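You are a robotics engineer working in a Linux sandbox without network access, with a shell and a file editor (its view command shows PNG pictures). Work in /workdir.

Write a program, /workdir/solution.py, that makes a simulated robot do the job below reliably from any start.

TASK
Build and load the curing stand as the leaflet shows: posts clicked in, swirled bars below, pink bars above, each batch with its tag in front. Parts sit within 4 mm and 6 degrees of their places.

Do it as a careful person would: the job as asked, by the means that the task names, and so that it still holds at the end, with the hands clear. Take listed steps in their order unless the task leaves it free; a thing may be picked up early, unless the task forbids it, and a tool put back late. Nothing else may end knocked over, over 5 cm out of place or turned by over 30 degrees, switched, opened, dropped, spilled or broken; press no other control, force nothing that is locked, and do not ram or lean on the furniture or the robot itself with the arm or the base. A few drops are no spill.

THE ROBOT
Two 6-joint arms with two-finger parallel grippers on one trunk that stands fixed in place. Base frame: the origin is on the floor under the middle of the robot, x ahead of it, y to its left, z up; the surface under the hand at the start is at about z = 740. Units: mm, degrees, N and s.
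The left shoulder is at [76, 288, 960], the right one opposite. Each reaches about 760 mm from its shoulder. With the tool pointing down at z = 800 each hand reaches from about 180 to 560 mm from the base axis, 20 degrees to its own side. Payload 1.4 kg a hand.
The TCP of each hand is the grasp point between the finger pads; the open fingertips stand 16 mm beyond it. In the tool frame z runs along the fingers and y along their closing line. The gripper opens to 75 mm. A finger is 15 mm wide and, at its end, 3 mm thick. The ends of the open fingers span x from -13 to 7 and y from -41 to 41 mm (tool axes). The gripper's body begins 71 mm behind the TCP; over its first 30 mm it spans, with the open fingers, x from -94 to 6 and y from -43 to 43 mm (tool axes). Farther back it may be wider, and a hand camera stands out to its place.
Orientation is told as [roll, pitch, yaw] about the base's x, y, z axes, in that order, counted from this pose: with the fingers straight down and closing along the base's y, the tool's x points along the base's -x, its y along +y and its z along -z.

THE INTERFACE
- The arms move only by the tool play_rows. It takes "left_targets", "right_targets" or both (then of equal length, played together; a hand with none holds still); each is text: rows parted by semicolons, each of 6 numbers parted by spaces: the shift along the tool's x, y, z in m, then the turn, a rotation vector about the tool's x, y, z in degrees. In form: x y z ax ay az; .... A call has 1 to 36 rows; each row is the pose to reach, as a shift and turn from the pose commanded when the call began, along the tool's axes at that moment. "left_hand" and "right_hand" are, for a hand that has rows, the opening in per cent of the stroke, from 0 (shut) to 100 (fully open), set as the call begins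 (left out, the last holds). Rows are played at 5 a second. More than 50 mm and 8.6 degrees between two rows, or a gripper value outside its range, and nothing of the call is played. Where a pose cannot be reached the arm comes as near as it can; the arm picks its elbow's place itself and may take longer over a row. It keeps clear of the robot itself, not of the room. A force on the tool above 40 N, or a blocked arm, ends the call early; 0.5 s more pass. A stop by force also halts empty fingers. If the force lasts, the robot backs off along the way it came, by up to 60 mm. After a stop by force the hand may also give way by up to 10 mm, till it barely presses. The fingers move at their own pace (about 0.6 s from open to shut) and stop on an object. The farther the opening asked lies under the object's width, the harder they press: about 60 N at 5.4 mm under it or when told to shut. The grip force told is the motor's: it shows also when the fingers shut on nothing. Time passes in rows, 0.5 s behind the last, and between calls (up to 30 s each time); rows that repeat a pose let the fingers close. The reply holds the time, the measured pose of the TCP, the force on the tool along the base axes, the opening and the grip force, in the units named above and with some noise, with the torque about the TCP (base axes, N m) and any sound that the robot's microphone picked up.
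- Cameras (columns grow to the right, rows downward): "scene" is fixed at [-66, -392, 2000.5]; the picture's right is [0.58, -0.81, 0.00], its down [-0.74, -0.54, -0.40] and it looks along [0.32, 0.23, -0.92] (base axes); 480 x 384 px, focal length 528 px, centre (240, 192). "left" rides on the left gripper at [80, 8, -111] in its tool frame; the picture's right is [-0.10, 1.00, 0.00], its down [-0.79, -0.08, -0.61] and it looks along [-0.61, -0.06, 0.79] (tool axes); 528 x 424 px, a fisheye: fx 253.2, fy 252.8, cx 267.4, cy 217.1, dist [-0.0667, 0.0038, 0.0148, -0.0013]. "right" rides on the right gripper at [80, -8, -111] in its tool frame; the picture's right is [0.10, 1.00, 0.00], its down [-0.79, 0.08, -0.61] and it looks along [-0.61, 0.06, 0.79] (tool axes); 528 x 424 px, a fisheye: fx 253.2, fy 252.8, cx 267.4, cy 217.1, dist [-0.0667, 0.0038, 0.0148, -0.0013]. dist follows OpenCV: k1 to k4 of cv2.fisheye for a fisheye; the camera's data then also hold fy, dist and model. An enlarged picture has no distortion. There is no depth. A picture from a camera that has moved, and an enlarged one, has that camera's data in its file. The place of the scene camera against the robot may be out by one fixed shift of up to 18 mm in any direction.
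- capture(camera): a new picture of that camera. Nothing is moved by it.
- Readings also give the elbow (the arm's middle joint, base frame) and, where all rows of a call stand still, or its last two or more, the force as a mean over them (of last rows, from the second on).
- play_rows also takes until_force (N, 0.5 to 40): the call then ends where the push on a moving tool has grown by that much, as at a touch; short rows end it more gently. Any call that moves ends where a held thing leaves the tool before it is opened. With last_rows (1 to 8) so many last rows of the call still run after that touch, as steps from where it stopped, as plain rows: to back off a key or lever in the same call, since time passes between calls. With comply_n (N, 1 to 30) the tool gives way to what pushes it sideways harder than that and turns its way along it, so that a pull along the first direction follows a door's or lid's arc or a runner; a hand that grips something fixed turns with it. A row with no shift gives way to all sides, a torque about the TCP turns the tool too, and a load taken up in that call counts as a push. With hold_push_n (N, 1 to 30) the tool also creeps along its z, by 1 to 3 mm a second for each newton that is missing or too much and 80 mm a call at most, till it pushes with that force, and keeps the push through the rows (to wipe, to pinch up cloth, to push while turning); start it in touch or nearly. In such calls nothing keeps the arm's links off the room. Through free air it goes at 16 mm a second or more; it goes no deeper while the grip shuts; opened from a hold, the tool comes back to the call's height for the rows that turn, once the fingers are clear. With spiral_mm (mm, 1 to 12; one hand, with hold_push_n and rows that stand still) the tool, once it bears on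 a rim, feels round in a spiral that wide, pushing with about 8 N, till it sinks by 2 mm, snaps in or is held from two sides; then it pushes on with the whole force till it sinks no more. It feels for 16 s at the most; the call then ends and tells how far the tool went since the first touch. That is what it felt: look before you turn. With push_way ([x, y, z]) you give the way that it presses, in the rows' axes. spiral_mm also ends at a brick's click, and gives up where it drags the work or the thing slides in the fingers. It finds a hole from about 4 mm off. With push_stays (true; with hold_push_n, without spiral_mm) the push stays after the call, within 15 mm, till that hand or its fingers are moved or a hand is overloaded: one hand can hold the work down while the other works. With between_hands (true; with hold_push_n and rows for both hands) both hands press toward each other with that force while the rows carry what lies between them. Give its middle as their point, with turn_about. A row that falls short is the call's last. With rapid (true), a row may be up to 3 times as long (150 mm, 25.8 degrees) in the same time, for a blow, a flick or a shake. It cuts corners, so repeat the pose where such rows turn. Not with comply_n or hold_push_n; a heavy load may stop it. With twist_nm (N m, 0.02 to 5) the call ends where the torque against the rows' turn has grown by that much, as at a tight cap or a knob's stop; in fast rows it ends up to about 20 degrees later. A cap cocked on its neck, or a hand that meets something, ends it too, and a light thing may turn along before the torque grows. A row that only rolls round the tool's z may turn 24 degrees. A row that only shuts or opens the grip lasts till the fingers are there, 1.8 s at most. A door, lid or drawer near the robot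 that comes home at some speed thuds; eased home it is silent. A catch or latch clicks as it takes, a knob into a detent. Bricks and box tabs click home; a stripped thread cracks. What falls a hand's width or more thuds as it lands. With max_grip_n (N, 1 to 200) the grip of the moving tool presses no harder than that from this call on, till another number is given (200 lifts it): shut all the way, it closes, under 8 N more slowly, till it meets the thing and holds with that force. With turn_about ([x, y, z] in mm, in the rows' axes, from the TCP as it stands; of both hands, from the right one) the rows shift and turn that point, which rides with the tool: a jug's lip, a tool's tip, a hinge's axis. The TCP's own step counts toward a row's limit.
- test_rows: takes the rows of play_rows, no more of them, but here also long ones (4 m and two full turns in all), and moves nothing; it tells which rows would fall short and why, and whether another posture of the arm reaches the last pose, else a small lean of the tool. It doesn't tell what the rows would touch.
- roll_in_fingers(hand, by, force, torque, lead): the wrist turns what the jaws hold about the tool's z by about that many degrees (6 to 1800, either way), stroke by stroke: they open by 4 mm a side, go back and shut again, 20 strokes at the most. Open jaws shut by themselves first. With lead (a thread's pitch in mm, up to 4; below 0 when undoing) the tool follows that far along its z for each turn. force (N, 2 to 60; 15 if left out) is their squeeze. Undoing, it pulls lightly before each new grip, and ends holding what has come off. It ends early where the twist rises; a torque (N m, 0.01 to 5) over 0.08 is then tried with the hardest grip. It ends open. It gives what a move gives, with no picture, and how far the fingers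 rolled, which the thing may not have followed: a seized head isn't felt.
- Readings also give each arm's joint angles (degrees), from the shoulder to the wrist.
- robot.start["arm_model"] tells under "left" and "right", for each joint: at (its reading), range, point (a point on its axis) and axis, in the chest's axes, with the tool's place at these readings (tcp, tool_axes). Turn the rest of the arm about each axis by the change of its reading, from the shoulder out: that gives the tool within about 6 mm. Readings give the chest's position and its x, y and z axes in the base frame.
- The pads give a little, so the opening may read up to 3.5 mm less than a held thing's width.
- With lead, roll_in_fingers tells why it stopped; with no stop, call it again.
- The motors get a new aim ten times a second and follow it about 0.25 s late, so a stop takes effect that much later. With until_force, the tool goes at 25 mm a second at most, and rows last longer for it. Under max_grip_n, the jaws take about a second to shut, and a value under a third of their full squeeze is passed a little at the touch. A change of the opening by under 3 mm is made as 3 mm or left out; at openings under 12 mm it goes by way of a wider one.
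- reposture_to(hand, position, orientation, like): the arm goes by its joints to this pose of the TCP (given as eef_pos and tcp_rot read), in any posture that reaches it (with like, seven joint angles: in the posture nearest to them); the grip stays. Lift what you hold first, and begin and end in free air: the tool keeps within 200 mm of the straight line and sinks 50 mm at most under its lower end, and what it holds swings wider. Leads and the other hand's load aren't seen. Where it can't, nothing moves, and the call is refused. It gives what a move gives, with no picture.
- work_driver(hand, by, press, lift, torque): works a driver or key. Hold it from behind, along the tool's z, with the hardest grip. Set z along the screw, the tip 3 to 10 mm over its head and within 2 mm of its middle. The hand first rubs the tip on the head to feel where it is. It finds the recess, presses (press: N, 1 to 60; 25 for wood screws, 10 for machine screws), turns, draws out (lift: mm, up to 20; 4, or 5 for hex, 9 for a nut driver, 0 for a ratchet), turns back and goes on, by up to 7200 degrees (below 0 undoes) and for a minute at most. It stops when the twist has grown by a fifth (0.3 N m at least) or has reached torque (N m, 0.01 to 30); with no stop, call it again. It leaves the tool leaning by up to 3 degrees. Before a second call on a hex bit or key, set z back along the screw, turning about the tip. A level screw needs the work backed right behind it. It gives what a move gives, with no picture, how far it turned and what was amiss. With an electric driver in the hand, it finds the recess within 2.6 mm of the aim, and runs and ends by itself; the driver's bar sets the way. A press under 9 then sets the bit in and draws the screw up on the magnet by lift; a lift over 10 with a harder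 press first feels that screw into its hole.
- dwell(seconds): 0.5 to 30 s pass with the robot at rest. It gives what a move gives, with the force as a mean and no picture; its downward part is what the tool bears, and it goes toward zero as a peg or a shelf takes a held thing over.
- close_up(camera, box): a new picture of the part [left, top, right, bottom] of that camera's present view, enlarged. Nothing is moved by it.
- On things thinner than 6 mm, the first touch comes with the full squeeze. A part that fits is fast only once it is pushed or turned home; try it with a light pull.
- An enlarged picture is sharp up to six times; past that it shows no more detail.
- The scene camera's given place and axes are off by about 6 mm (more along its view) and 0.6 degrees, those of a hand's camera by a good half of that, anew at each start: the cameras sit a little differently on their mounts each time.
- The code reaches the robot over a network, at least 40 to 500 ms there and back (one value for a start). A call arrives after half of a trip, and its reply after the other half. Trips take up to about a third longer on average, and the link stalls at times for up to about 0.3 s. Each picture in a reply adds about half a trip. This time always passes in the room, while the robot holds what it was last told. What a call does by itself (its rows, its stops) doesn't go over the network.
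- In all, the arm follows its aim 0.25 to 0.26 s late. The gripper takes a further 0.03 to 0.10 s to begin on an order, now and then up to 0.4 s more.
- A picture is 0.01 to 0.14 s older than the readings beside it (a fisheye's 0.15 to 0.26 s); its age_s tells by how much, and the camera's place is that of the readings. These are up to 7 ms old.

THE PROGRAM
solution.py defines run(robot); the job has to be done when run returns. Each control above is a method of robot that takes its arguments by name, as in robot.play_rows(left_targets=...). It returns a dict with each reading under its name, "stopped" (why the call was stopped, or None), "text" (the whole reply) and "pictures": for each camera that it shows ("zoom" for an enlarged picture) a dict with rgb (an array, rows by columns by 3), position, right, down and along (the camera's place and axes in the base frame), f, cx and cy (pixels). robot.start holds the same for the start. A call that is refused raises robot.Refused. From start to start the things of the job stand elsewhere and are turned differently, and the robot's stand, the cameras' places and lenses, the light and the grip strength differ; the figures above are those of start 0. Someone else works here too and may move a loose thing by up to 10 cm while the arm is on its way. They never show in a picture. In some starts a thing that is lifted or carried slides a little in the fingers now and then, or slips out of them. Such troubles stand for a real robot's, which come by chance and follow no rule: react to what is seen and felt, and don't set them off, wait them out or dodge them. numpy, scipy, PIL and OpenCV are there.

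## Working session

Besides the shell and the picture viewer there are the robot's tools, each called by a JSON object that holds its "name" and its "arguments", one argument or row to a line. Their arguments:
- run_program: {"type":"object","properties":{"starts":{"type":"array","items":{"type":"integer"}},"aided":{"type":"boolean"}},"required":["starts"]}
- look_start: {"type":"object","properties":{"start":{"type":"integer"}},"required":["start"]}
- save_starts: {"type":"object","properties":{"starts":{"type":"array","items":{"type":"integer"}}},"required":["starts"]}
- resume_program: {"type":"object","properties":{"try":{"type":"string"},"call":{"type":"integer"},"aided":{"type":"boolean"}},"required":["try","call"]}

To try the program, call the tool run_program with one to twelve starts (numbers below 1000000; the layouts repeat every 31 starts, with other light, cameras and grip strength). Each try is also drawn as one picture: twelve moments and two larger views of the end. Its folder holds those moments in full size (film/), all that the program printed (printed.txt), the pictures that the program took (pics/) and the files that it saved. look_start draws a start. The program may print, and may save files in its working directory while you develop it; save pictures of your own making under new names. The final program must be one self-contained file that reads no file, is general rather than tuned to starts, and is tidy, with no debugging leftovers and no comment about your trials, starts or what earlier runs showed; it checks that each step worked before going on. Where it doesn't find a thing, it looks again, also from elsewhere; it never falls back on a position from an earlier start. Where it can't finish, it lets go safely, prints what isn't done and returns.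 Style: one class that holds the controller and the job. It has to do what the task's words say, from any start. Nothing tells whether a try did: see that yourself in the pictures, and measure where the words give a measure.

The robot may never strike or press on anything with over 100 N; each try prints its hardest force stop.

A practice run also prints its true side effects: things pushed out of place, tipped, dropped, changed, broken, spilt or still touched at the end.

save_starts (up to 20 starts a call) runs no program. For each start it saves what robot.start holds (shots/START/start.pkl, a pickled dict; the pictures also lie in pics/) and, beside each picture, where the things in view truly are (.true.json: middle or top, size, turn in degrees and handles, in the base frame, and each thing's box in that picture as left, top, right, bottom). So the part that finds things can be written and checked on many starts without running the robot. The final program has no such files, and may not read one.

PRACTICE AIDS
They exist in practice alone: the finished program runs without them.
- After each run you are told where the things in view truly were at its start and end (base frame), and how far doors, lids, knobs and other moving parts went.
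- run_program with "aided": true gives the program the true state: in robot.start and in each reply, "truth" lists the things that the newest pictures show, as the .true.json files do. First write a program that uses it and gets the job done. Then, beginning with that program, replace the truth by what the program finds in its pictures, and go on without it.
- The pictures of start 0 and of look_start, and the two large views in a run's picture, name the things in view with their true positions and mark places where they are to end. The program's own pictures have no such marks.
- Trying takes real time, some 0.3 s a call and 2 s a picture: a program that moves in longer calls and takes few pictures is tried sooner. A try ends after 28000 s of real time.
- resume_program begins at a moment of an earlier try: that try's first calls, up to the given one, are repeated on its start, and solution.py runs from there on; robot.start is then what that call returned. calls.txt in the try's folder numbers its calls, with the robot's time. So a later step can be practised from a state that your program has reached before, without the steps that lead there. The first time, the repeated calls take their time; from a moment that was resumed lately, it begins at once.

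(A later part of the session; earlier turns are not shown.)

View /workdir/v/s0_scene.png

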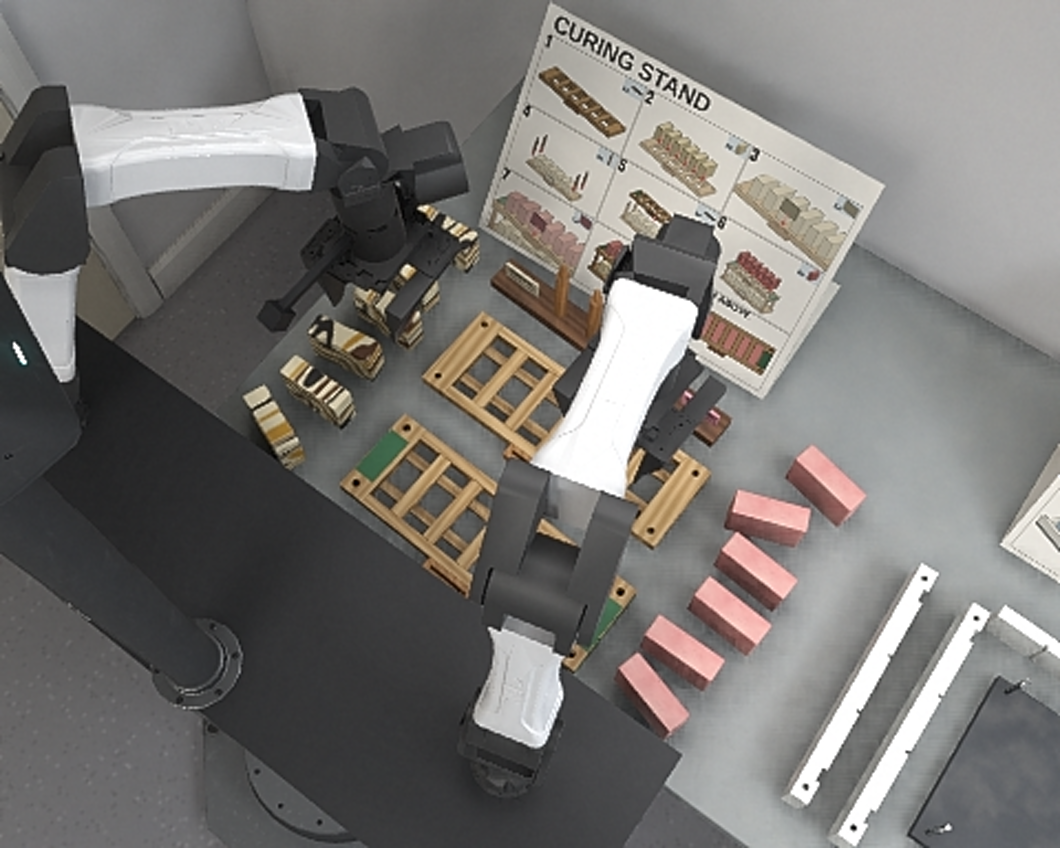

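View /workdir/v/s0_hands.png

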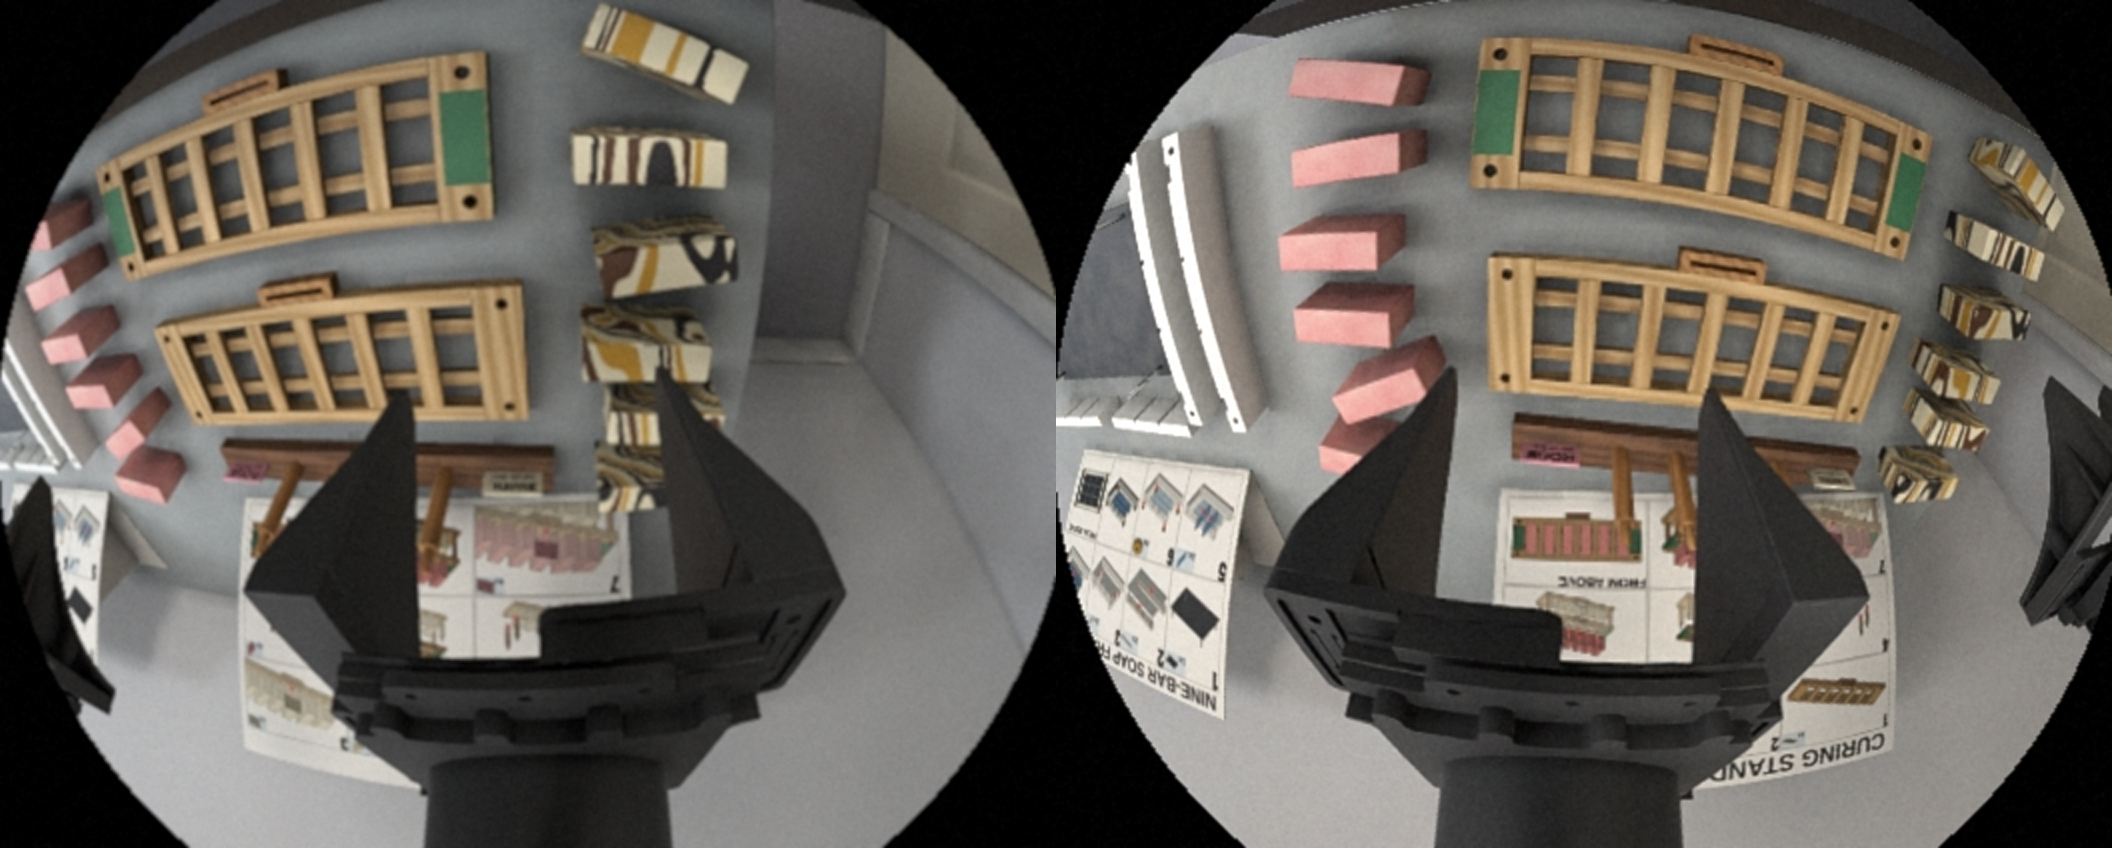

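```bash
cd /workdir; python3 -c "
import cv2, numpy as np, json
ims=[cv2.imread(f'shots/{s}/pics/000_scene.png') for s in range(1,10)]
ims=[cv2.resize(i,(640,512),interpolation=cv2.INTER_CUBIC) for i in ims]
cv2.imwrite('v/all.png',np.vstack([np.hstack(ims[i*3:i*3+3]) for i in range(3)]))
for s in range(10):
    seen={}
    for c in ['scene','left','right']:
        for t in json.load(open(f'shots/{s}/pics/000_{c}.true.json'))['things']:
            seen[(t['name'],tuple(t['centre']))]=t
    print(s, open(f'shots/{s}/pics/000_scene.json').read())
    for k,t in sorted(seen.items()): print('   ',t['name'],t['centre'],t['size'],t['yaw'],t['tilt'],t['foot_top_z'])
"

```

```text
0 {"position": [-66.0, -392.0, 2000.5], "right": [0.5839, -0.8118, 0.0], "down": [-0.7445, -0.5355, -0.3986], "along": [0.3236, 0.2328, -0.9171], "f": 527.5, "cx": 240.0, "cy": 192.0, "age_s": 0.03}
    batch tag [520.0, -238.0, 764.0] [50.0, 3.0, 36.0] -94.0 0 [746.0, 782.0]
    batch tag [538.0, 32.0, 764.0] [50.0, 3.0, 36.0] -94.0 0 [746.0, 782.0]
    bottom slatted shelf [408.0, -118.0, 748.0] [340.0, 131.0, 17.0] -92.0 0 [740.0, 757.0]
    green-ended shelf [243.0, -127.0, 748.0] [340.0, 131.0, 17.0] -93.0 0 [740.0, 757.0]
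    rose clay soap bar [210.0, -376.0, 770.0] [83.0, 60.0, 28.0] -106.0 90 [740.0, 800.0]
    rose clay soap bar [267.0, -377.0, 770.0] [83.0, 60.0, 28.0] -90.0 90 [740.0, 800.0]
    rose clay soap bar [330.0, -396.0, 770.0] [83.0, 60.0, 28.0] -94.0 90 [740.0, 800.0]
    rose clay soap bar [389.0, -393.0, 770.0] [83.0, 60.0, 28.0] -95.0 90 [740.0, 800.0]
    rose clay soap bar [450.0, -371.0, 770.0] [83.0, 60.0, 28.0] -70.0 90 [740.0, 800.0]
    rose clay soap bar [523.0, -404.0, 770.0] [83.0, 60.0, 28.0] -102.0 90 [740.0, 800.0]
    swirled soap bar [209.0, 144.0, 770.0] [83.0, 60.0, 28.0] -111.0 90 [740.0, 800.0]
    swirled soap bar [273.0, 133.0, 770.0] [83.0, 60.0, 28.0] -90.0 90 [740.0, 800.0]
    swirled soap bar [337.0, 144.0, 770.0] [83.0, 60.0, 28.0] -81.0 90 [740.0, 800.0]
    swirled soap bar [403.0, 133.0, 770.0] [83.0, 60.0, 28.0] -92.0 90 [740.0, 800.0]
    swirled soap bar [458.0, 150.0, 770.0] [83.0, 60.0, 28.0] -94.0 90 [740.0, 800.0]
    swirled soap bar [528.0, 144.0, 770.0] [83.0, 60.0, 28.0] -86.0 90 [740.0, 800.0]
1 {"position": [-121.8, -902.7, 2095.7], "right": [0.8516, -0.5241, 0.0], "down": [-0.3994, -0.6489, -0.6476], "along": [0.3394, 0.5516, -0.762], "f": 527.5, "cx": 240.0, "cy": 192.0, "age_s": 0.118}
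    batch tag [580.0, 168.0, 764.0] [50.0, 3.0, 36.0] -89.0 0 [746.0, 782.0]
    batch tag [585.0, -102.0, 764.0] [50.0, 3.0, 36.0] -89.0 0 [746.0, 782.0]
    bottom slatted shelf [462.0, 35.0, 748.0] [340.0, 131.0, 17.0] -91.0 0 [740.0, 757.0]
    green-ended shelf [297.0, 43.0, 748.0] [340.0, 131.0, 17.0] -89.0 0 [740.0, 757.0]
    rose clay soap bar [254.0, -215.0, 770.0] [83.0, 60.0, 28.0] -79.0 90 [740.0, 800.0]
    rose clay soap bar [320.0, -257.0, 770.0] [83.0, 60.0, 28.0] -110.0 90 [740.0, 800.0]
    rose clay soap bar [379.0, -214.0, 770.0] [83.0, 60.0, 28.0] -92.0 90 [740.0, 800.0]
    rose clay soap bar [435.0, -237.0, 770.0] [83.0, 60.0, 28.0] -80.0 90 [740.0, 800.0]
    rose clay soap bar [511.0, -218.0, 770.0] [83.0, 60.0, 28.0] -85.0 90 [740.0, 800.0]
    rose clay soap bar [585.0, -241.0, 770.0] [83.0, 60.0, 28.0] -98.0 90 [740.0, 800.0]
    swirled soap bar [253.0, 281.0, 770.0] [83.0, 60.0, 28.0] -87.0 90 [740.0, 800.0]
    swirled soap bar [304.0, 302.0, 770.0] [83.0, 60.0, 28.0] -84.0 90 [740.0, 800.0]
    swirled soap bar [357.0, 305.0, 770.0] [83.0, 60.0, 28.0] -94.0 90 [740.0, 800.0]
    swirled soap bar [441.0, 302.0, 770.0] [83.0, 60.0, 28.0] -87.0 90 [740.0, 800.0]
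    swirled soap bar [513.0, 286.0, 770.0] [83.0, 60.0, 28.0] -93.0 90 [740.0, 800.0]
    swirled soap bar [575.0, 265.0, 770.0] [83.0, 60.0, 28.0] -69.0 90 [740.0, 800.0]
2 {"position": [95.5, 729.8, 1036.7], "right": [-0.9082, -0.4185, 0.0], "down": [-0.0952, 0.2067, -0.9738], "along": [0.4075, -0.8844, -0.2276], "f": 527.5, "cx": 240.0, "cy": 192.0, "age_s": 0.036}
    batch tag [525.0, 100.0, 764.0] [50.0, 3.0, 36.0] -87.0 0 [746.0, 782.0]
    batch tag [537.0, -170.0, 764.0] [50.0, 3.0, 36.0] -87.0 0 [746.0, 782.0]
    bottom slatted shelf [415.0, -20.0, 748.0] [340.0, 131.0, 17.0] -90.0 0 [740.0, 757.0]
    green-ended shelf [267.0, -7.0, 748.0] [340.0, 131.0, 17.0] -90.0 0 [740.0, 757.0]
    rose clay soap bar [200.0, -275.0, 770.0] [83.0, 60.0, 28.0] -95.0 90 [740.0, 800.0]
    rose clay soap bar [278.0, -255.0, 770.0] [83.0, 60.0, 28.0] -85.0 90 [740.0, 800.0]
    rose clay soap bar [338.0, -300.0, 770.0] [83.0, 60.0, 28.0] -92.0 90 [740.0, 800.0]
    rose clay soap bar [397.0, -304.0, 770.0] [83.0, 60.0, 28.0] -86.0 90 [740.0, 800.0]
    rose clay soap bar [450.0, -297.0, 770.0] [83.0, 60.0, 28.0] -87.0 90 [740.0, 800.0]
    rose clay soap bar [519.0, -273.0, 770.0] [83.0, 60.0, 28.0] -93.0 90 [740.0, 800.0]
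    swirled soap bar [199.0, 224.0, 770.0] [83.0, 60.0, 28.0] -78.0 90 [740.0, 800.0]
    swirled soap bar [279.0, 245.0, 770.0] [83.0, 60.0, 28.0] -85.0 90 [740.0, 800.0]
    swirled soap bar [339.0, 235.0, 770.0] [83.0, 60.0, 28.0] -92.0 90 [740.0, 800.0]
    swirled soap bar [395.0, 262.0, 770.0] [83.0, 60.0, 28.0] -81.0 90 [740.0, 800.0]
    swirled soap bar [450.0, 240.0, 770.0] [83.0, 60.0, 28.0] -95.0 90 [740.0, 800.0]
    swirled soap bar [562.0, 241.0, 770.0] [83.0, 60.0, 28.0] -77.0 90 [740.0, 800.0]
3 {"position": [196.0, -575.3, 1470.5], "right": [0.9041, -0.4274, 0.0], "down": [-0.3223, -0.6818, -0.6567], "along": [0.2807, 0.5937, -0.7542], "f": 418.6, "cx": 240.0, "cy": 192.0, "age_s": 0.042}
    batch tag [601.0, 110.0, 764.0] [50.0, 3.0, 36.0] -90.0 0 [746.0, 782.0]
    batch tag [603.0, -160.0, 764.0] [50.0, 3.0, 36.0] -90.0 0 [746.0, 782.0]
    bottom slatted shelf [472.0, -29.0, 748.0] [340.0, 131.0, 17.0] -88.0 0 [740.0, 757.0]
    green-ended shelf [302.0, -31.0, 748.0] [340.0, 131.0, 17.0] -93.0 0 [740.0, 757.0]
    rose clay soap bar [263.0, -299.0, 770.0] [83.0, 60.0, 28.0] -95.0 90 [740.0, 800.0]
    rose clay soap bar [329.0, -301.0, 770.0] [83.0, 60.0, 28.0] -87.0 90 [740.0, 800.0]
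    rose clay soap bar [384.0, -318.0, 770.0] [83.0, 60.0, 28.0] -91.0 90 [740.0, 800.0]
    rose clay soap bar [430.0, -266.0, 770.0] [83.0, 60.0, 28.0] -89.0 90 [740.0, 800.0]
    rose clay soap bar [481.0, -302.0, 770.0] [83.0, 60.0, 28.0] -94.0 90 [740.0, 800.0]
    rose clay soap bar [553.0, -279.0, 770.0] [83.0, 60.0, 28.0] -106.0 90 [740.0, 800.0]
    swirled soap bar [266.0, 224.0, 770.0] [83.0, 60.0, 28.0] -100.0 90 [740.0, 800.0]
    swirled soap bar [328.0, 269.0, 770.0] [83.0, 60.0, 28.0] -96.0 90 [740.0, 800.0]
    swirled soap bar [382.0, 224.0, 770.0] [83.0, 60.0, 28.0] -97.0 90 [740.0, 800.0]
    swirled soap bar [439.0, 209.0, 770.0] [83.0, 60.0, 28.0] -95.0 90 [740.0, 800.0]
    swirled soap bar [510.0, 244.0, 770.0] [83.0, 60.0, 28.0] -95.0 90 [740.0, 800.0]
    swirled soap bar [581.0, 239.0, 770.0] [83.0, 60.0, 28.0] -73.0 90 [740.0, 800.0]
4 {"position": [74.8, 914.2, 1702.8], "right": [-0.938, -0.3467, 0.0], "down": [-0.2503, 0.6774, -0.6918], "along": [0.2398, -0.6489, -0.7221], "f": 527.5, "cx": 240.0, "cy": 192.0, "age_s": 0.051}
    batch tag [532.0, -57.0, 764.0] [50.0, 3.0, 36.0] -93.0 0 [746.0, 782.0]
    batch tag [544.0, 212.0, 764.0] [50.0, 3.0, 36.0] -93.0 0 [746.0, 782.0]
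    bottom slatted shelf [417.0, 76.0, 748.0] [340.0, 131.0, 17.0] -94.0 0 [740.0, 757.0]
    green-ended shelf [245.0, 84.0, 748.0] [340.0, 131.0, 17.0] -89.0 0 [740.0, 757.0]
    rose clay soap bar [213.0, -150.0, 770.0] [83.0, 60.0, 28.0] -86.0 90 [740.0, 800.0]
    rose clay soap bar [273.0, -226.0, 770.0] [83.0, 60.0, 28.0] -84.0 90 [740.0, 800.0]
    rose clay soap bar [325.0, -175.0, 770.0] [83.0, 60.0, 28.0] -90.0 90 [740.0, 800.0]
    rose clay soap bar [389.0, -185.0, 770.0] [83.0, 60.0, 28.0] -70.0 90 [740.0, 800.0]
    rose clay soap bar [455.0, -212.0, 770.0] [83.0, 60.0, 28.0] -101.0 90 [740.0, 800.0]
    rose clay soap bar [545.0, -199.0, 770.0] [83.0, 60.0, 28.0] -103.0 90 [740.0, 800.0]
    swirled soap bar [201.0, 346.0, 770.0] [83.0, 60.0, 28.0] -86.0 90 [740.0, 800.0]
    swirled soap bar [253.0, 367.0, 770.0] [83.0, 60.0, 28.0] -88.0 90 [740.0, 800.0]
    swirled soap bar [340.0, 316.0, 770.0] [83.0, 60.0, 28.0] -94.0 90 [740.0, 800.0]
    swirled soap bar [392.0, 358.0, 770.0] [83.0, 60.0, 28.0] -83.0 90 [740.0, 800.0]
    swirled soap bar [459.0, 361.0, 770.0] [83.0, 60.0, 28.0] -98.0 90 [740.0, 800.0]
    swirled soap bar [519.0, 352.0, 770.0] [83.0, 60.0, 28.0] -85.0 90 [740.0, 800.0]
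5 {"position": [87.2, 678.2, 1818.2], "right": [-0.9201, -0.3917, 0.0], "down": [-0.3186, 0.7484, -0.5818], "along": [0.2279, -0.5353, -0.8133], "f": 527.5, "cx": 240.0, "cy": 192.0, "age_s": 0.102}
    batch tag [531.0, 52.0, 764.0] [50.0, 3.0, 36.0] -89.0 0 [746.0, 782.0]
    batch tag [534.0, -218.0, 764.0] [50.0, 3.0, 36.0] -89.0 0 [746.0, 782.0]
    bottom slatted shelf [415.0, -75.0, 748.0] [340.0, 131.0, 17.0] -88.0 0 [740.0, 757.0]
    green-ended shelf [241.0, -55.0, 748.0] [340.0, 131.0, 17.0] -90.0 0 [740.0, 757.0]
    rose clay soap bar [206.0, -312.0, 770.0] [83.0, 60.0, 28.0] -98.0 90 [740.0, 800.0]
    rose clay soap bar [257.0, -355.0, 770.0] [83.0, 60.0, 28.0] -91.0 90 [740.0, 800.0]
    rose clay soap bar [323.0, -336.0, 770.0] [83.0, 60.0, 28.0] -80.0 90 [740.0, 800.0]
    rose clay soap bar [404.0, -325.0, 770.0] [83.0, 60.0, 28.0] -94.0 90 [740.0, 800.0]
    rose clay soap bar [461.0, -348.0, 770.0] [83.0, 60.0, 28.0] -85.0 90 [740.0, 800.0]
    rose clay soap bar [594.0, -321.0, 770.0] [83.0, 60.0, 28.0] -102.0 90 [740.0, 800.0]
    swirled soap bar [206.0, 214.0, 770.0] [83.0, 60.0, 28.0] -107.0 90 [740.0, 800.0]
    swirled soap bar [270.0, 175.0, 770.0] [83.0, 60.0, 28.0] -88.0 90 [740.0, 800.0]
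    swirled soap bar [327.0, 211.0, 770.0] [83.0, 60.0, 28.0] -77.0 90 [740.0, 800.0]
    swirled soap bar [390.0, 211.0, 770.0] [83.0, 60.0, 28.0] -93.0 90 [740.0, 800.0]
    swirled soap bar [458.0, 203.0, 770.0] [83.0, 60.0, 28.0] -84.0 90 [740.0, 800.0]
    swirled soap bar [540.0, 148.0, 770.0] [83.0, 60.0, 28.0] -85.0 90 [740.0, 800.0]
6 {"position": [51.1, -537.2, 1867.9], "right": [0.8645, -0.5027, 0.0], "down": [-0.4259, -0.7325, -0.5311], "along": [0.267, 0.4591, -0.8473], "f": 527.5, "cx": 240.0, "cy": 192.0, "age_s": 0.019}
    batch tag [562.0, 180.0, 764.0] [50.0, 3.0, 36.0] -89.0 0 [746.0, 782.0]
    batch tag [568.0, -90.0, 764.0] [50.0, 3.0, 36.0] -89.0 0 [746.0, 782.0]
    bottom slatted shelf [444.0, 89.0, 748.0] [340.0, 131.0, 17.0] -86.0 0 [740.0, 757.0]
    green-ended shelf [252.0, 69.0, 748.0] [340.0, 131.0, 17.0] -95.0 0 [740.0, 757.0]
    rose clay soap bar [193.0, -220.0, 770.0] [83.0, 60.0, 28.0] -76.0 90 [740.0, 800.0]
    rose clay soap bar [258.0, -175.0, 770.0] [83.0, 60.0, 28.0] -93.0 90 [740.0, 800.0]
    rose clay soap bar [336.0, -174.0, 770.0] [83.0, 60.0, 28.0] -85.0 90 [740.0, 800.0]
    rose clay soap bar [393.0, -205.0, 770.0] [83.0, 60.0, 28.0] -91.0 90 [740.0, 800.0]
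    rose clay soap bar [453.0, -186.0, 770.0] [83.0, 60.0, 28.0] -107.0 90 [740.0, 800.0]
    rose clay soap bar [526.0, -187.0, 770.0] [83.0, 60.0, 28.0] -87.0 90 [740.0, 800.0]
    swirled soap bar [214.0, 338.0, 770.0] [83.0, 60.0, 28.0] -87.0 90 [740.0, 800.0]
    swirled soap bar [275.0, 323.0, 770.0] [83.0, 60.0, 28.0] -74.0 90 [740.0, 800.0]
    swirled soap bar [334.0, 329.0, 770.0] [83.0, 60.0, 28.0] -85.0 90 [740.0, 800.0]
    swirled soap bar [392.0, 320.0, 770.0] [83.0, 60.0, 28.0] -89.0 90 [740.0, 800.0]
    swirled soap bar [456.0, 353.0, 770.0] [83.0, 60.0, 28.0] -102.0 90 [740.0, 800.0]
    swirled soap bar [566.0, 311.0, 770.0] [83.0, 60.0, 28.0] -98.0 90 [740.0, 800.0]
7 {"position": [234.1, -678.1, 1443.6], "right": [0.9738, -0.2272, 0.0], "down": [-0.1658, -0.7109, -0.6835], "along": [0.1553, 0.6656, -0.7299], "f": 420.5, "cx": 240.0, "cy": 192.0, "age_s": 0.125}
    batch tag [529.0, -190.0, 764.0] [50.0, 3.0, 36.0] -94.0 0 [746.0, 782.0]
    batch tag [547.0, 79.0, 764.0] [50.0, 3.0, 36.0] -94.0 0 [746.0, 782.0]
    bottom slatted shelf [413.0, -81.0, 748.0] [340.0, 131.0, 17.0] -94.0 0 [740.0, 757.0]
    green-ended shelf [240.0, -80.0, 748.0] [340.0, 131.0, 17.0] -88.0 0 [740.0, 757.0]
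    rose clay soap bar [209.0, -362.0, 770.0] [83.0, 60.0, 28.0] -104.0 90 [740.0, 800.0]
    rose clay soap bar [267.0, -352.0, 770.0] [83.0, 60.0, 28.0] -95.0 90 [740.0, 800.0]
    rose clay soap bar [314.0, -323.0, 770.0] [83.0, 60.0, 28.0] -90.0 90 [740.0, 800.0]
    rose clay soap bar [370.0, -334.0, 770.0] [83.0, 60.0, 28.0] -88.0 90 [740.0, 800.0]
    rose clay soap bar [447.0, -346.0, 770.0] [83.0, 60.0, 28.0] -92.0 90 [740.0, 800.0]
    rose clay soap bar [519.0, -315.0, 770.0] [83.0, 60.0, 28.0] -112.0 90 [740.0, 800.0]
    swirled soap bar [211.0, 163.0, 770.0] [83.0, 60.0, 28.0] -90.0 90 [740.0, 800.0]
    swirled soap bar [262.0, 151.0, 770.0] [83.0, 60.0, 28.0] -94.0 90 [740.0, 800.0]
    swirled soap bar [343.0, 186.0, 770.0] [83.0, 60.0, 28.0] -91.0 90 [740.0, 800.0]
    swirled soap bar [391.0, 204.0, 770.0] [83.0, 60.0, 28.0] -94.0 90 [740.0, 800.0]
    swirled soap bar [446.0, 172.0, 770.0] [83.0, 60.0, 28.0] -79.0 90 [740.0, 800.0]
    swirled soap bar [526.0, 193.0, 770.0] [83.0, 60.0, 28.0] -77.0 90 [740.0, 800.0]
8 {"position": [51.8, -567.8, 1830.3], "right": [0.8692, -0.4945, 0.0], "down": [-0.4022, -0.707, -0.5817], "along": [0.2876, 0.5056, -0.8134], "f": 527.5, "cx": 240.0, "cy": 192.0, "age_s": 0.123}
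    batch tag [530.0, -65.0, 764.0] [50.0, 3.0, 36.0] -96.0 0 [746.0, 782.0]
    batch tag [558.0, 203.0, 764.0] [50.0, 3.0, 36.0] -96.0 0 [746.0, 782.0]
    bottom slatted shelf [422.0, 80.0, 748.0] [340.0, 131.0, 17.0] -91.0 0 [740.0, 757.0]
    green-ended shelf [240.0, 82.0, 748.0] [340.0, 131.0, 17.0] -91.0 0 [740.0, 757.0]
    rose clay soap bar [207.0, -153.0, 770.0] [83.0, 60.0, 28.0] -101.0 90 [740.0, 800.0]
    rose clay soap bar [263.0, -180.0, 770.0] [83.0, 60.0, 28.0] -90.0 90 [740.0, 800.0]
    rose clay soap bar [327.0, -212.0, 770.0] [83.0, 60.0, 28.0] -100.0 90 [740.0, 800.0]
    rose clay soap bar [396.0, -187.0, 770.0] [83.0, 60.0, 28.0] -91.0 90 [740.0, 800.0]
    rose clay soap bar [457.0, -193.0, 770.0] [83.0, 60.0, 28.0] -86.0 90 [740.0, 800.0]
    rose clay soap bar [529.0, -164.0, 770.0] [83.0, 60.0, 28.0] -56.0 90 [740.0, 800.0]
    swirled soap bar [210.0, 319.0, 770.0] [83.0, 60.0, 28.0] -78.0 90 [740.0, 800.0]
    swirled soap bar [266.0, 348.0, 770.0] [83.0, 60.0, 28.0] -87.0 90 [740.0, 800.0]
    swirled soap bar [322.0, 323.0, 770.0] [83.0, 60.0, 28.0] -83.0 90 [740.0, 800.0]
    swirled soap bar [401.0, 369.0, 770.0] [83.0, 60.0, 28.0] -88.0 90 [740.0, 800.0]
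    swirled soap bar [450.0, 326.0, 770.0] [83.0, 60.0, 28.0] -86.0 90 [740.0, 800.0]
    swirled soap bar [525.0, 343.0, 770.0] [83.0, 60.0, 28.0] -100.0 90 [740.0, 800.0]
9 {"position": [189.2, -635.4, 1531.9], "right": [0.867, -0.4983, 0.0], "down": [-0.392, -0.6821, -0.6173], "along": [0.3076, 0.5352, -0.7868], "f": 431.9, "cx": 240.0, "cy": 192.0, "age_s": 0.03}
    batch tag [578.0, -237.0, 764.0] [50.0, 3.0, 36.0] -96.0 0 [746.0, 782.0]
    batch tag [607.0, 32.0, 764.0] [50.0, 3.0, 36.0] -96.0 0 [746.0, 782.0]
    bottom slatted shelf [470.0, -122.0, 748.0] [340.0, 131.0, 17.0] -89.0 0 [740.0, 757.0]
    green-ended shelf [285.0, -132.0, 748.0] [340.0, 131.0, 17.0] -89.0 0 [740.0, 757.0]
    rose clay soap bar [246.0, -363.0, 770.0] [83.0, 60.0, 28.0] -98.0 90 [740.0, 800.0]
    rose clay soap bar [323.0, -402.0, 770.0] [83.0, 60.0, 28.0] -77.0 90 [740.0, 800.0]
    rose clay soap bar [386.0, -363.0, 770.0] [83.0, 60.0, 28.0] -96.0 90 [740.0, 800.0]
    rose clay soap bar [451.0, -382.0, 770.0] [83.0, 60.0, 28.0] -92.0 90 [740.0, 800.0]
    rose clay soap bar [511.0, -398.0, 770.0] [83.0, 60.0, 28.0] -89.0 90 [740.0, 800.0]
    rose clay soap bar [626.0, -367.0, 770.0] [83.0, 60.0, 28.0] -107.0 90 [740.0, 800.0]
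    swirled soap bar [267.0, 124.0, 770.0] [83.0, 60.0, 28.0] -101.0 90 [740.0, 800.0]
    swirled soap bar [330.0, 137.0, 770.0] [83.0, 60.0, 28.0] -82.0 90 [740.0, 800.0]
    swirled soap bar [380.0, 111.0, 770.0] [83.0, 60.0, 28.0] -92.0 90 [740.0, 800.0]
    swirled soap bar [434.0, 165.0, 770.0] [83.0, 60.0, 28.0] -90.0 90 [740.0, 800.0]
    swirled soap bar [492.0, 130.0, 770.0] [83.0, 60.0, 28.0] -103.0 90 [740.0, 800.0]
    swirled soap bar [590.0, 153.0, 770.0] [83.0, 60.0, 28.0] -91.0 90 [740.0, 800.0]
```

View /workdir/v/all.png

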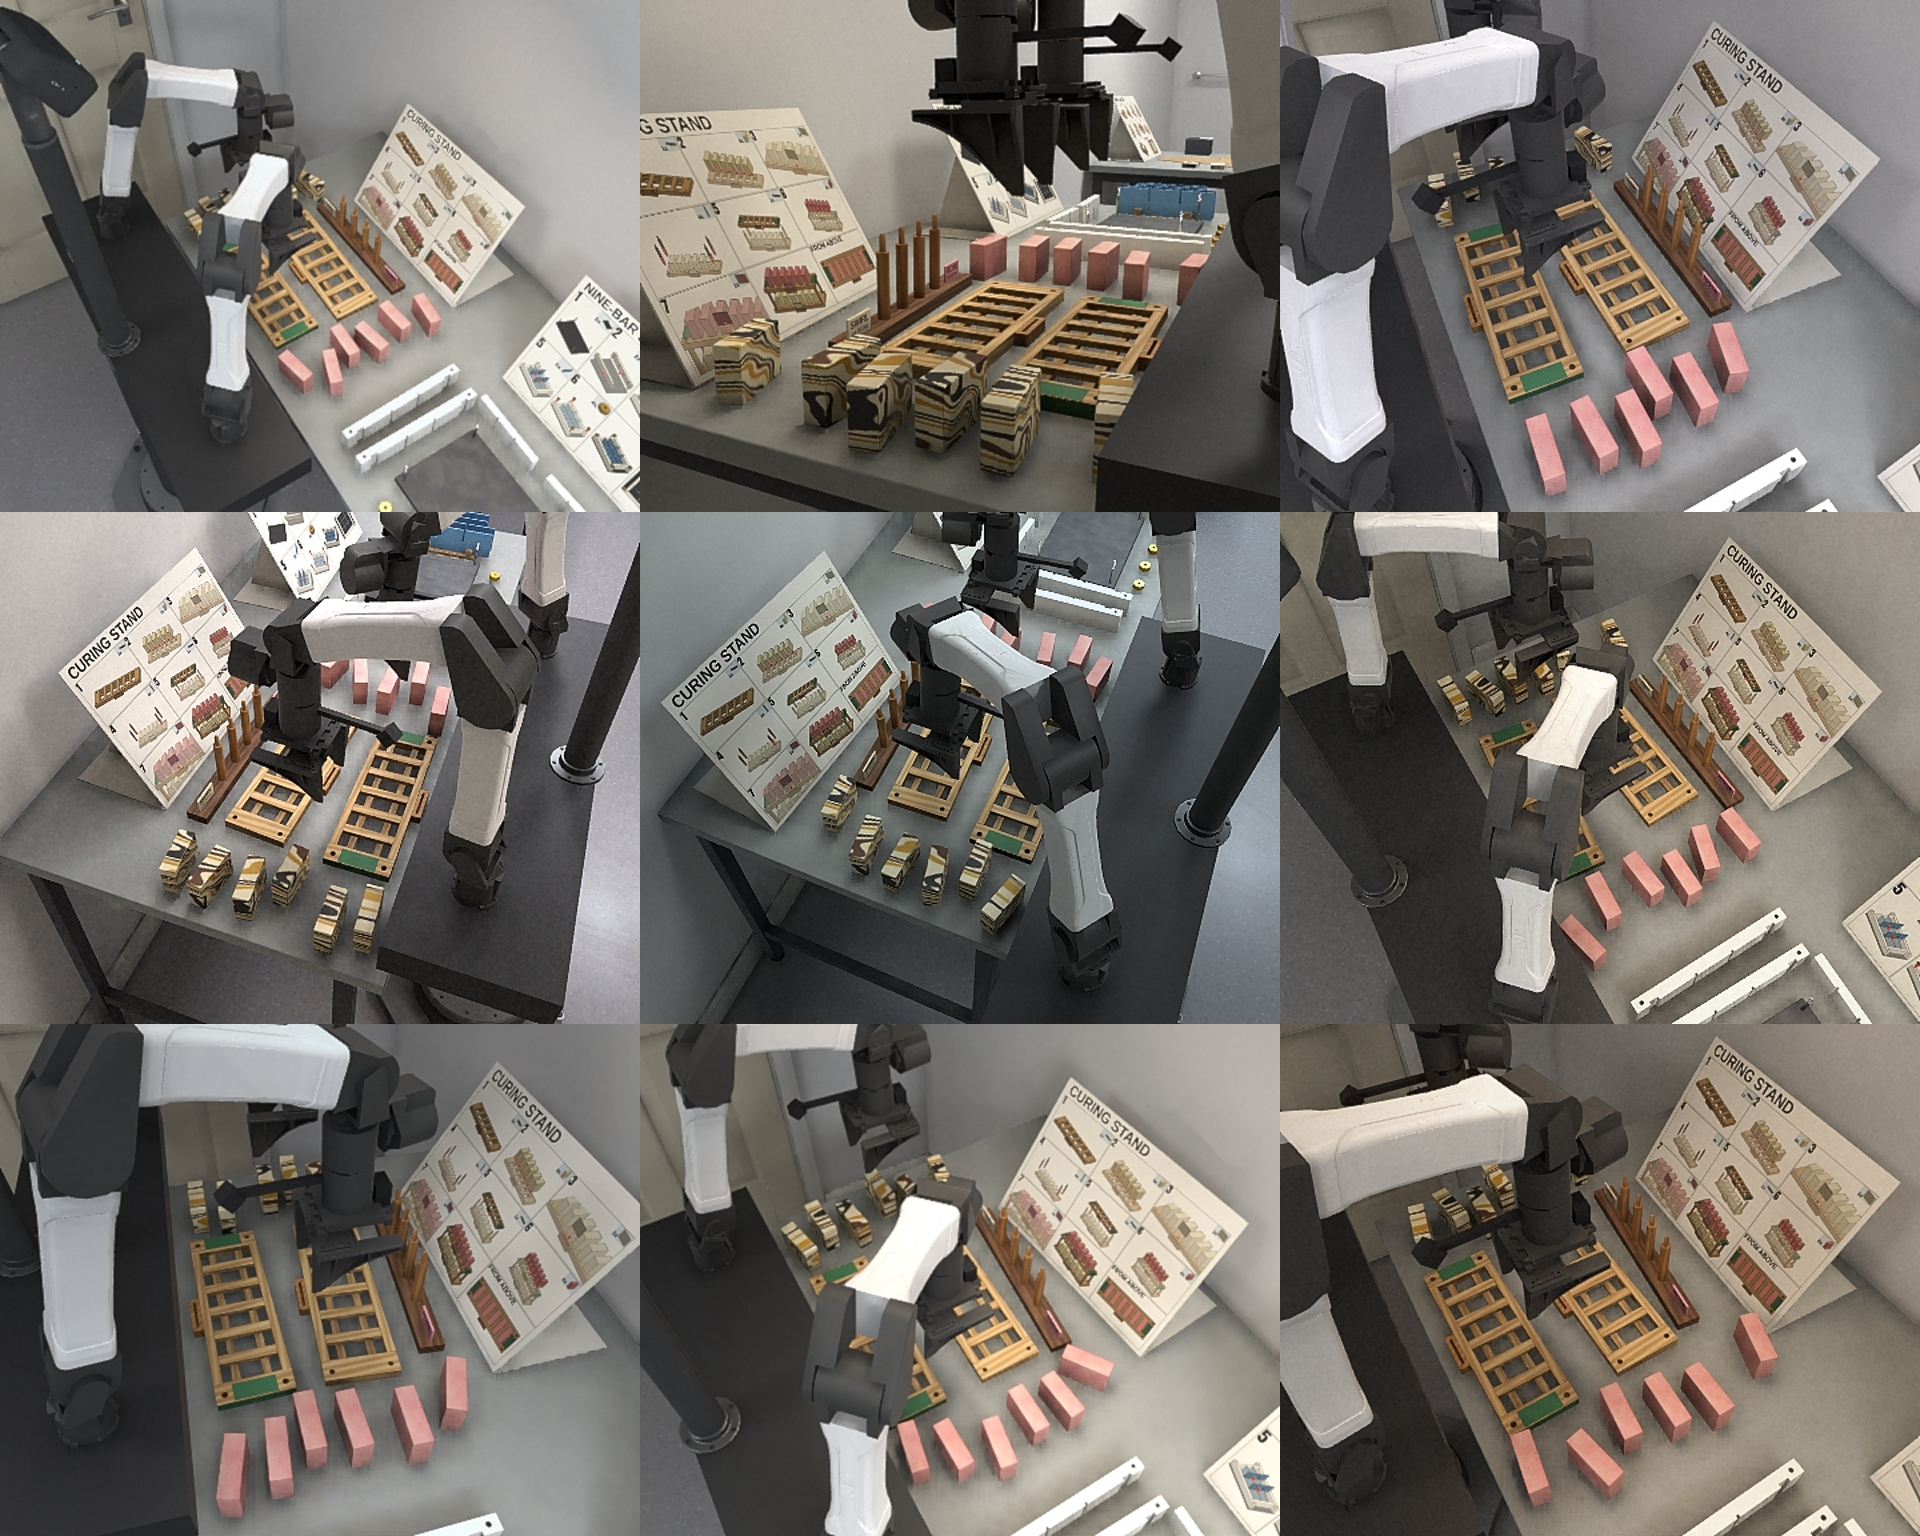

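```bash
cd /workdir; cat > solution.py <<'EOF'
import numpy as np, pickle
from PIL import Image
def run(robot):
    boxes=[[240,0,480,230]]
    for y in (20,70,120,160):
        for x in (260,320,385):
            boxes.append([x,y,x+85,y+68])
    boxes += [[235,110,355,230],[90,160,260,310]]
    for i,box in enumerate(boxes):
        r=robot.close_up(camera='scene',box=box)
        if i==0: print(r['text']); print(r.keys())
        print({k:(v.shape if hasattr(v,'shape') else v) for k,v in r['pictures']['zoom'].items()})
    print(dir(robot))
EOF
```

```text
(no output)
```

{"name": "run_program", "arguments": {
  "starts": [9]
}}

```text
start 9: the program ran to its end; ended at 2 s after 15 calls; force stops 0; side effects: none; picture: runs/002_start9/film.png
truly, at the start (base frame, mm): bottom slatted shelf middle [470.0, -122.0, 748.0], turned -89.0 degrees; green-ended shelf middle [285.0, -132.0, 748.0], turned -89.0 degrees; swirled soap bar middle [267.0, 124.0, 770.0], turned -101.0 degrees; swirled soap bar middle [330.0, 137.0, 770.0], turned -82.0 degrees; swirled soap bar middle [380.0, 111.0, 770.0], turned -92.0 degrees; swirled soap bar middle [434.0, 165.0, 770.0], turned -90.0 degrees; swirled soap bar middle [492.0, 130.0, 770.0], turned -103.0 degrees; swirled soap bar middle [590.0, 153.0, 770.0], turned -91.0 degrees; batch tag middle [607.0, 32.0, 764.0], turned -96.0 degrees; rose clay soap bar middle [246.0, -363.0, 770.0], turned -98.0 degrees; rose clay soap bar middle [323.0, -402.0, 770.0], turned -77.0 degrees; rose clay soap bar middle [386.0, -363.0, 770.0], turned -96.0 degrees; rose clay soap bar middle [451.0, -382.0, 770.0], turned -92.0 degrees; rose clay soap bar middle [511.0, -398.0, 770.0], turned -89.0 degrees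; rose clay soap bar middle [626.0, -367.0, 770.0], turned -107.0 degrees; batch tag middle [578.0, -237.0, 764.0], turned -96.0 degrees
truly, at the end (base frame, mm): bottom slatted shelf middle [470.0, -122.0, 748.0], turned -89.0 degrees; green-ended shelf middle [285.0, -132.0, 748.0], turned -89.0 degrees; swirled soap bar middle [267.0, 124.0, 770.0], turned -101.0 degrees; swirled soap bar middle [330.0, 137.0, 770.0], turned -82.0 degrees; swirled soap bar middle [380.0, 111.0, 770.0], turned -92.0 degrees; swirled soap bar middle [434.0, 165.0, 770.0], turned -90.0 degrees; swirled soap bar middle [492.0, 130.0, 770.0], turned -103.0 degrees; swirled soap bar middle [590.0, 153.0, 770.0], turned -91.0 degrees; batch tag middle [607.0, 32.0, 764.0], turned -96.0 degrees; rose clay soap bar middle [246.0, -363.0, 770.0], turned -98.0 degrees; rose clay soap bar middle [323.0, -402.0, 770.0], turned -77.0 degrees; rose clay soap bar middle [386.0, -363.0, 770.0], turned -96.0 degrees; rose clay soap bar middle [451.0, -382.0, 770.0], turned -92.0 degrees; rose clay soap bar middle [511.0, -398.0, 770.0], turned -89.0 degrees; rose clay soap bar middle [626.0, -367.0, 770.0], turned -107.0 degrees; batch tag middle [578.0, -237.0, 764.0], turned -96.0 degrees
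'f': 721.2, 'cx': 79.3, 'cy': 320.6, 'age_s': 0.024, 'rgb': (384, 480, 3)}
{'position': (3,), 'right': (3,), 'down': (3,), 'along': (3,), 'f': 2439.2, 'cx': -112.9, 'cy': 971.3, 'age_s': 0.02, 'rgb': (384, 480, 3)}
{'position': (3,), 'right': (3,), 'down': (3,), 'along': (3,), 'f': 2439.2, 'cx': -451.8, 'cy': 971.3, 'age_s': 0.04, 'rgb': (384, 480, 3)}
{'position': (3,), 'right': (3,), 'down': (3,), 'along': (3,), 'f': 2439.2, 'cx': -818.8, 'cy': 971.3, 'age_s': 0.027, 'rgb': (384, 480, 3)}
{'position': (3,), 'right': (3,), 'down': (3,), 'along': (3,), 'f': 2439.2, 'cx': -112.9, 'cy': 688.9, 'age_s': 0.034, 'rgb': (384, 480, 3)}
{'position': (3,), 'right': (3,), 'down': (3,), 'along': (3,), 'f': 2439.2, 'cx': -451.8, 'cy': 688.9, 'age_s': 0.031, 'rgb': (384, 480, 3)}
{'position': (3,), 'right': (3,), 'down': (3,), 'along': (3,), 'f': 2439.2, 'cx': -818.8, 'cy': 688.9, 'age_s': 0.051, 'rgb': (384, 480, 3)}
{'position': (3,), 'right': (3,), 'down': (3,), 'along': (3,), 'f': 2439.2, 'cx': -112.9, 'cy': 406.6, 'age_s': 0.047, 'rgb': (384, 480, 3)}
{'position': (3,), 'right': (3,), 'down': (3,), 'along': (3,), 'f': 2439.2, 'cx': -451.8, 'cy': 406.6, 'age_s': 0.024, 'rgb': (384, 480, 3)}
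{'position': (3,), 'right': (3,), 'down': (3,), 'along': (3,), 'f': 2439.2, 'cx': -818.8, 'cy': 406.6, 'age_s': 0.021, 'rgb': (384, 480, 3)}
{'position': (3,), 'right': (3,), 'down': (3,), 'along': (3,), 'f': 2439.2, 'cx': -112.9, 'cy': 180.7, 'age_s': 0.041, 'rgb': (384, 480, 3)}
{'position': (3,), 'right': (3,), 'down': (3,), 'along': (3,), 'f': 2439.2, 'cx': -451.8, 'cy': 180.7, 'age_s': 0.027, 'rgb': (384, 480, 3)}
{'position': (3,), 'right': (3,), 'down': (3,), 'along': (3,), 'f': 2439.2, 'cx': -818.8, 'cy': 180.7, 'age_s': 0.024, 'rgb': (384, 480, 3)}
{'position': (3,), 'right': (3,), 'down': (3,), 'along': (3,), 'f': 1382.2, 'cx': 64.0, 'cy': 262.4, 'age_s': 0.034, 'rgb': (384, 480, 3)}
{'position': (3,), 'right': (3,), 'down': (3,), 'along': (3,), 'f': 1105.8, 'cx': 406.4, 'cy': 81.9, 'age_s': 0.031, 'rgb': (384, 480, 3)}
['Refused', '__class__', '__delattr__', '__dict__', '__dir__', '__doc__', '__eq__', '__firstlineno__', '__format__', '__ge__', '__getattr__', '__getattribute__', '__getstate__', '__gt__', '__hash__', '__init__', '__init_subclass__', '__le__', '__lt__', '__module__', '__ne__', '__new__', '__reduce__', '__reduce_ex__', '__repr__', '__setattr__', '__sizeof__', '__static_attributes__', '__str__', '__subclasshook__', '__weakref__', '_answer', '_n', 'start']
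```

```bash
cd /workdir; ls -R runs | head -80; cat runs/002_start9/calls.txt | head; python3 -c "
import cv2, numpy as np, glob
fs=sorted(glob.glob('runs/002_start9/pics/*zoom*.png'))
print(fs)
ims=[cv2.imread(f) for f in fs]
cv2.imwrite('v/leaf.png',np.vstack([np.hstack(ims[1+i*3:4+i*3]) for i in range(4)]))
cv2.imwrite('v/leaf2.png',np.hstack([ims[0],ims[13],ims[14]]))
"
```

```text
runs:
002_start9

runs/002_start9:
calls.txt
film
film.png
pics
printed.txt
solution.py

runs/002_start9/film:
00_0s.png
01_0s.png
02_0s.png
03_0s.png
04_0s.png
05_0s.png
06_2s.png
07_2s.png
08_2s.png
09_2s.png
10_2s.png
11_2s.png

runs/002_start9/pics:
000_left.json
000_left.png
000_right.json
000_right.png
000_scene.json
000_scene.png
001_zoom.json
001_zoom.png
002_zoom.json
002_zoom.png
003_zoom.json
003_zoom.png
004_zoom.json
004_zoom.png
005_zoom.json
005_zoom.png
006_zoom.json
006_zoom.png
007_zoom.json
007_zoom.png
008_zoom.json
008_zoom.png
009_zoom.json
009_zoom.png
010_zoom.json
010_zoom.png
011_zoom.json
011_zoom.png
012_zoom.json
012_zoom.png
013_zoom.json
013_zoom.png
014_zoom.json
014_zoom.png
015_zoom.json
015_zoom.png
1 0.1 s close_up
2 0.2 s close_up
3 0.3 s close_up
4 0.4 s close_up
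5 0.6 s close_up
6 0.7 s close_up
7 0.8 s close_up
8 0.9 s close_up
9 1.1 s close_up
10 1.2 s close_up
['runs/002_start9/pics/001_zoom.png', 'runs/002_start9/pics/002_zoom.png', 'runs/002_start9/pics/003_zoom.png', 'runs/002_start9/pics/004_zoom.png', 'runs/002_start9/pics/005_zoom.png', 'runs/002_start9/pics/006_zoom.png', 'runs/002_start9/pics/007_zoom.png', 'runs/002_start9/pics/008_zoom.png', 'runs/002_start9/pics/009_zoom.png', 'runs/002_start9/pics/010_zoom.png', 'runs/002_start9/pics/011_zoom.png', 'runs/002_start9/pics/012_zoom.png', 'runs/002_start9/pics/013_zoom.png', 'runs/002_start9/pics/014_zoom.png', 'runs/002_start9/pics/015_zoom.png']
```

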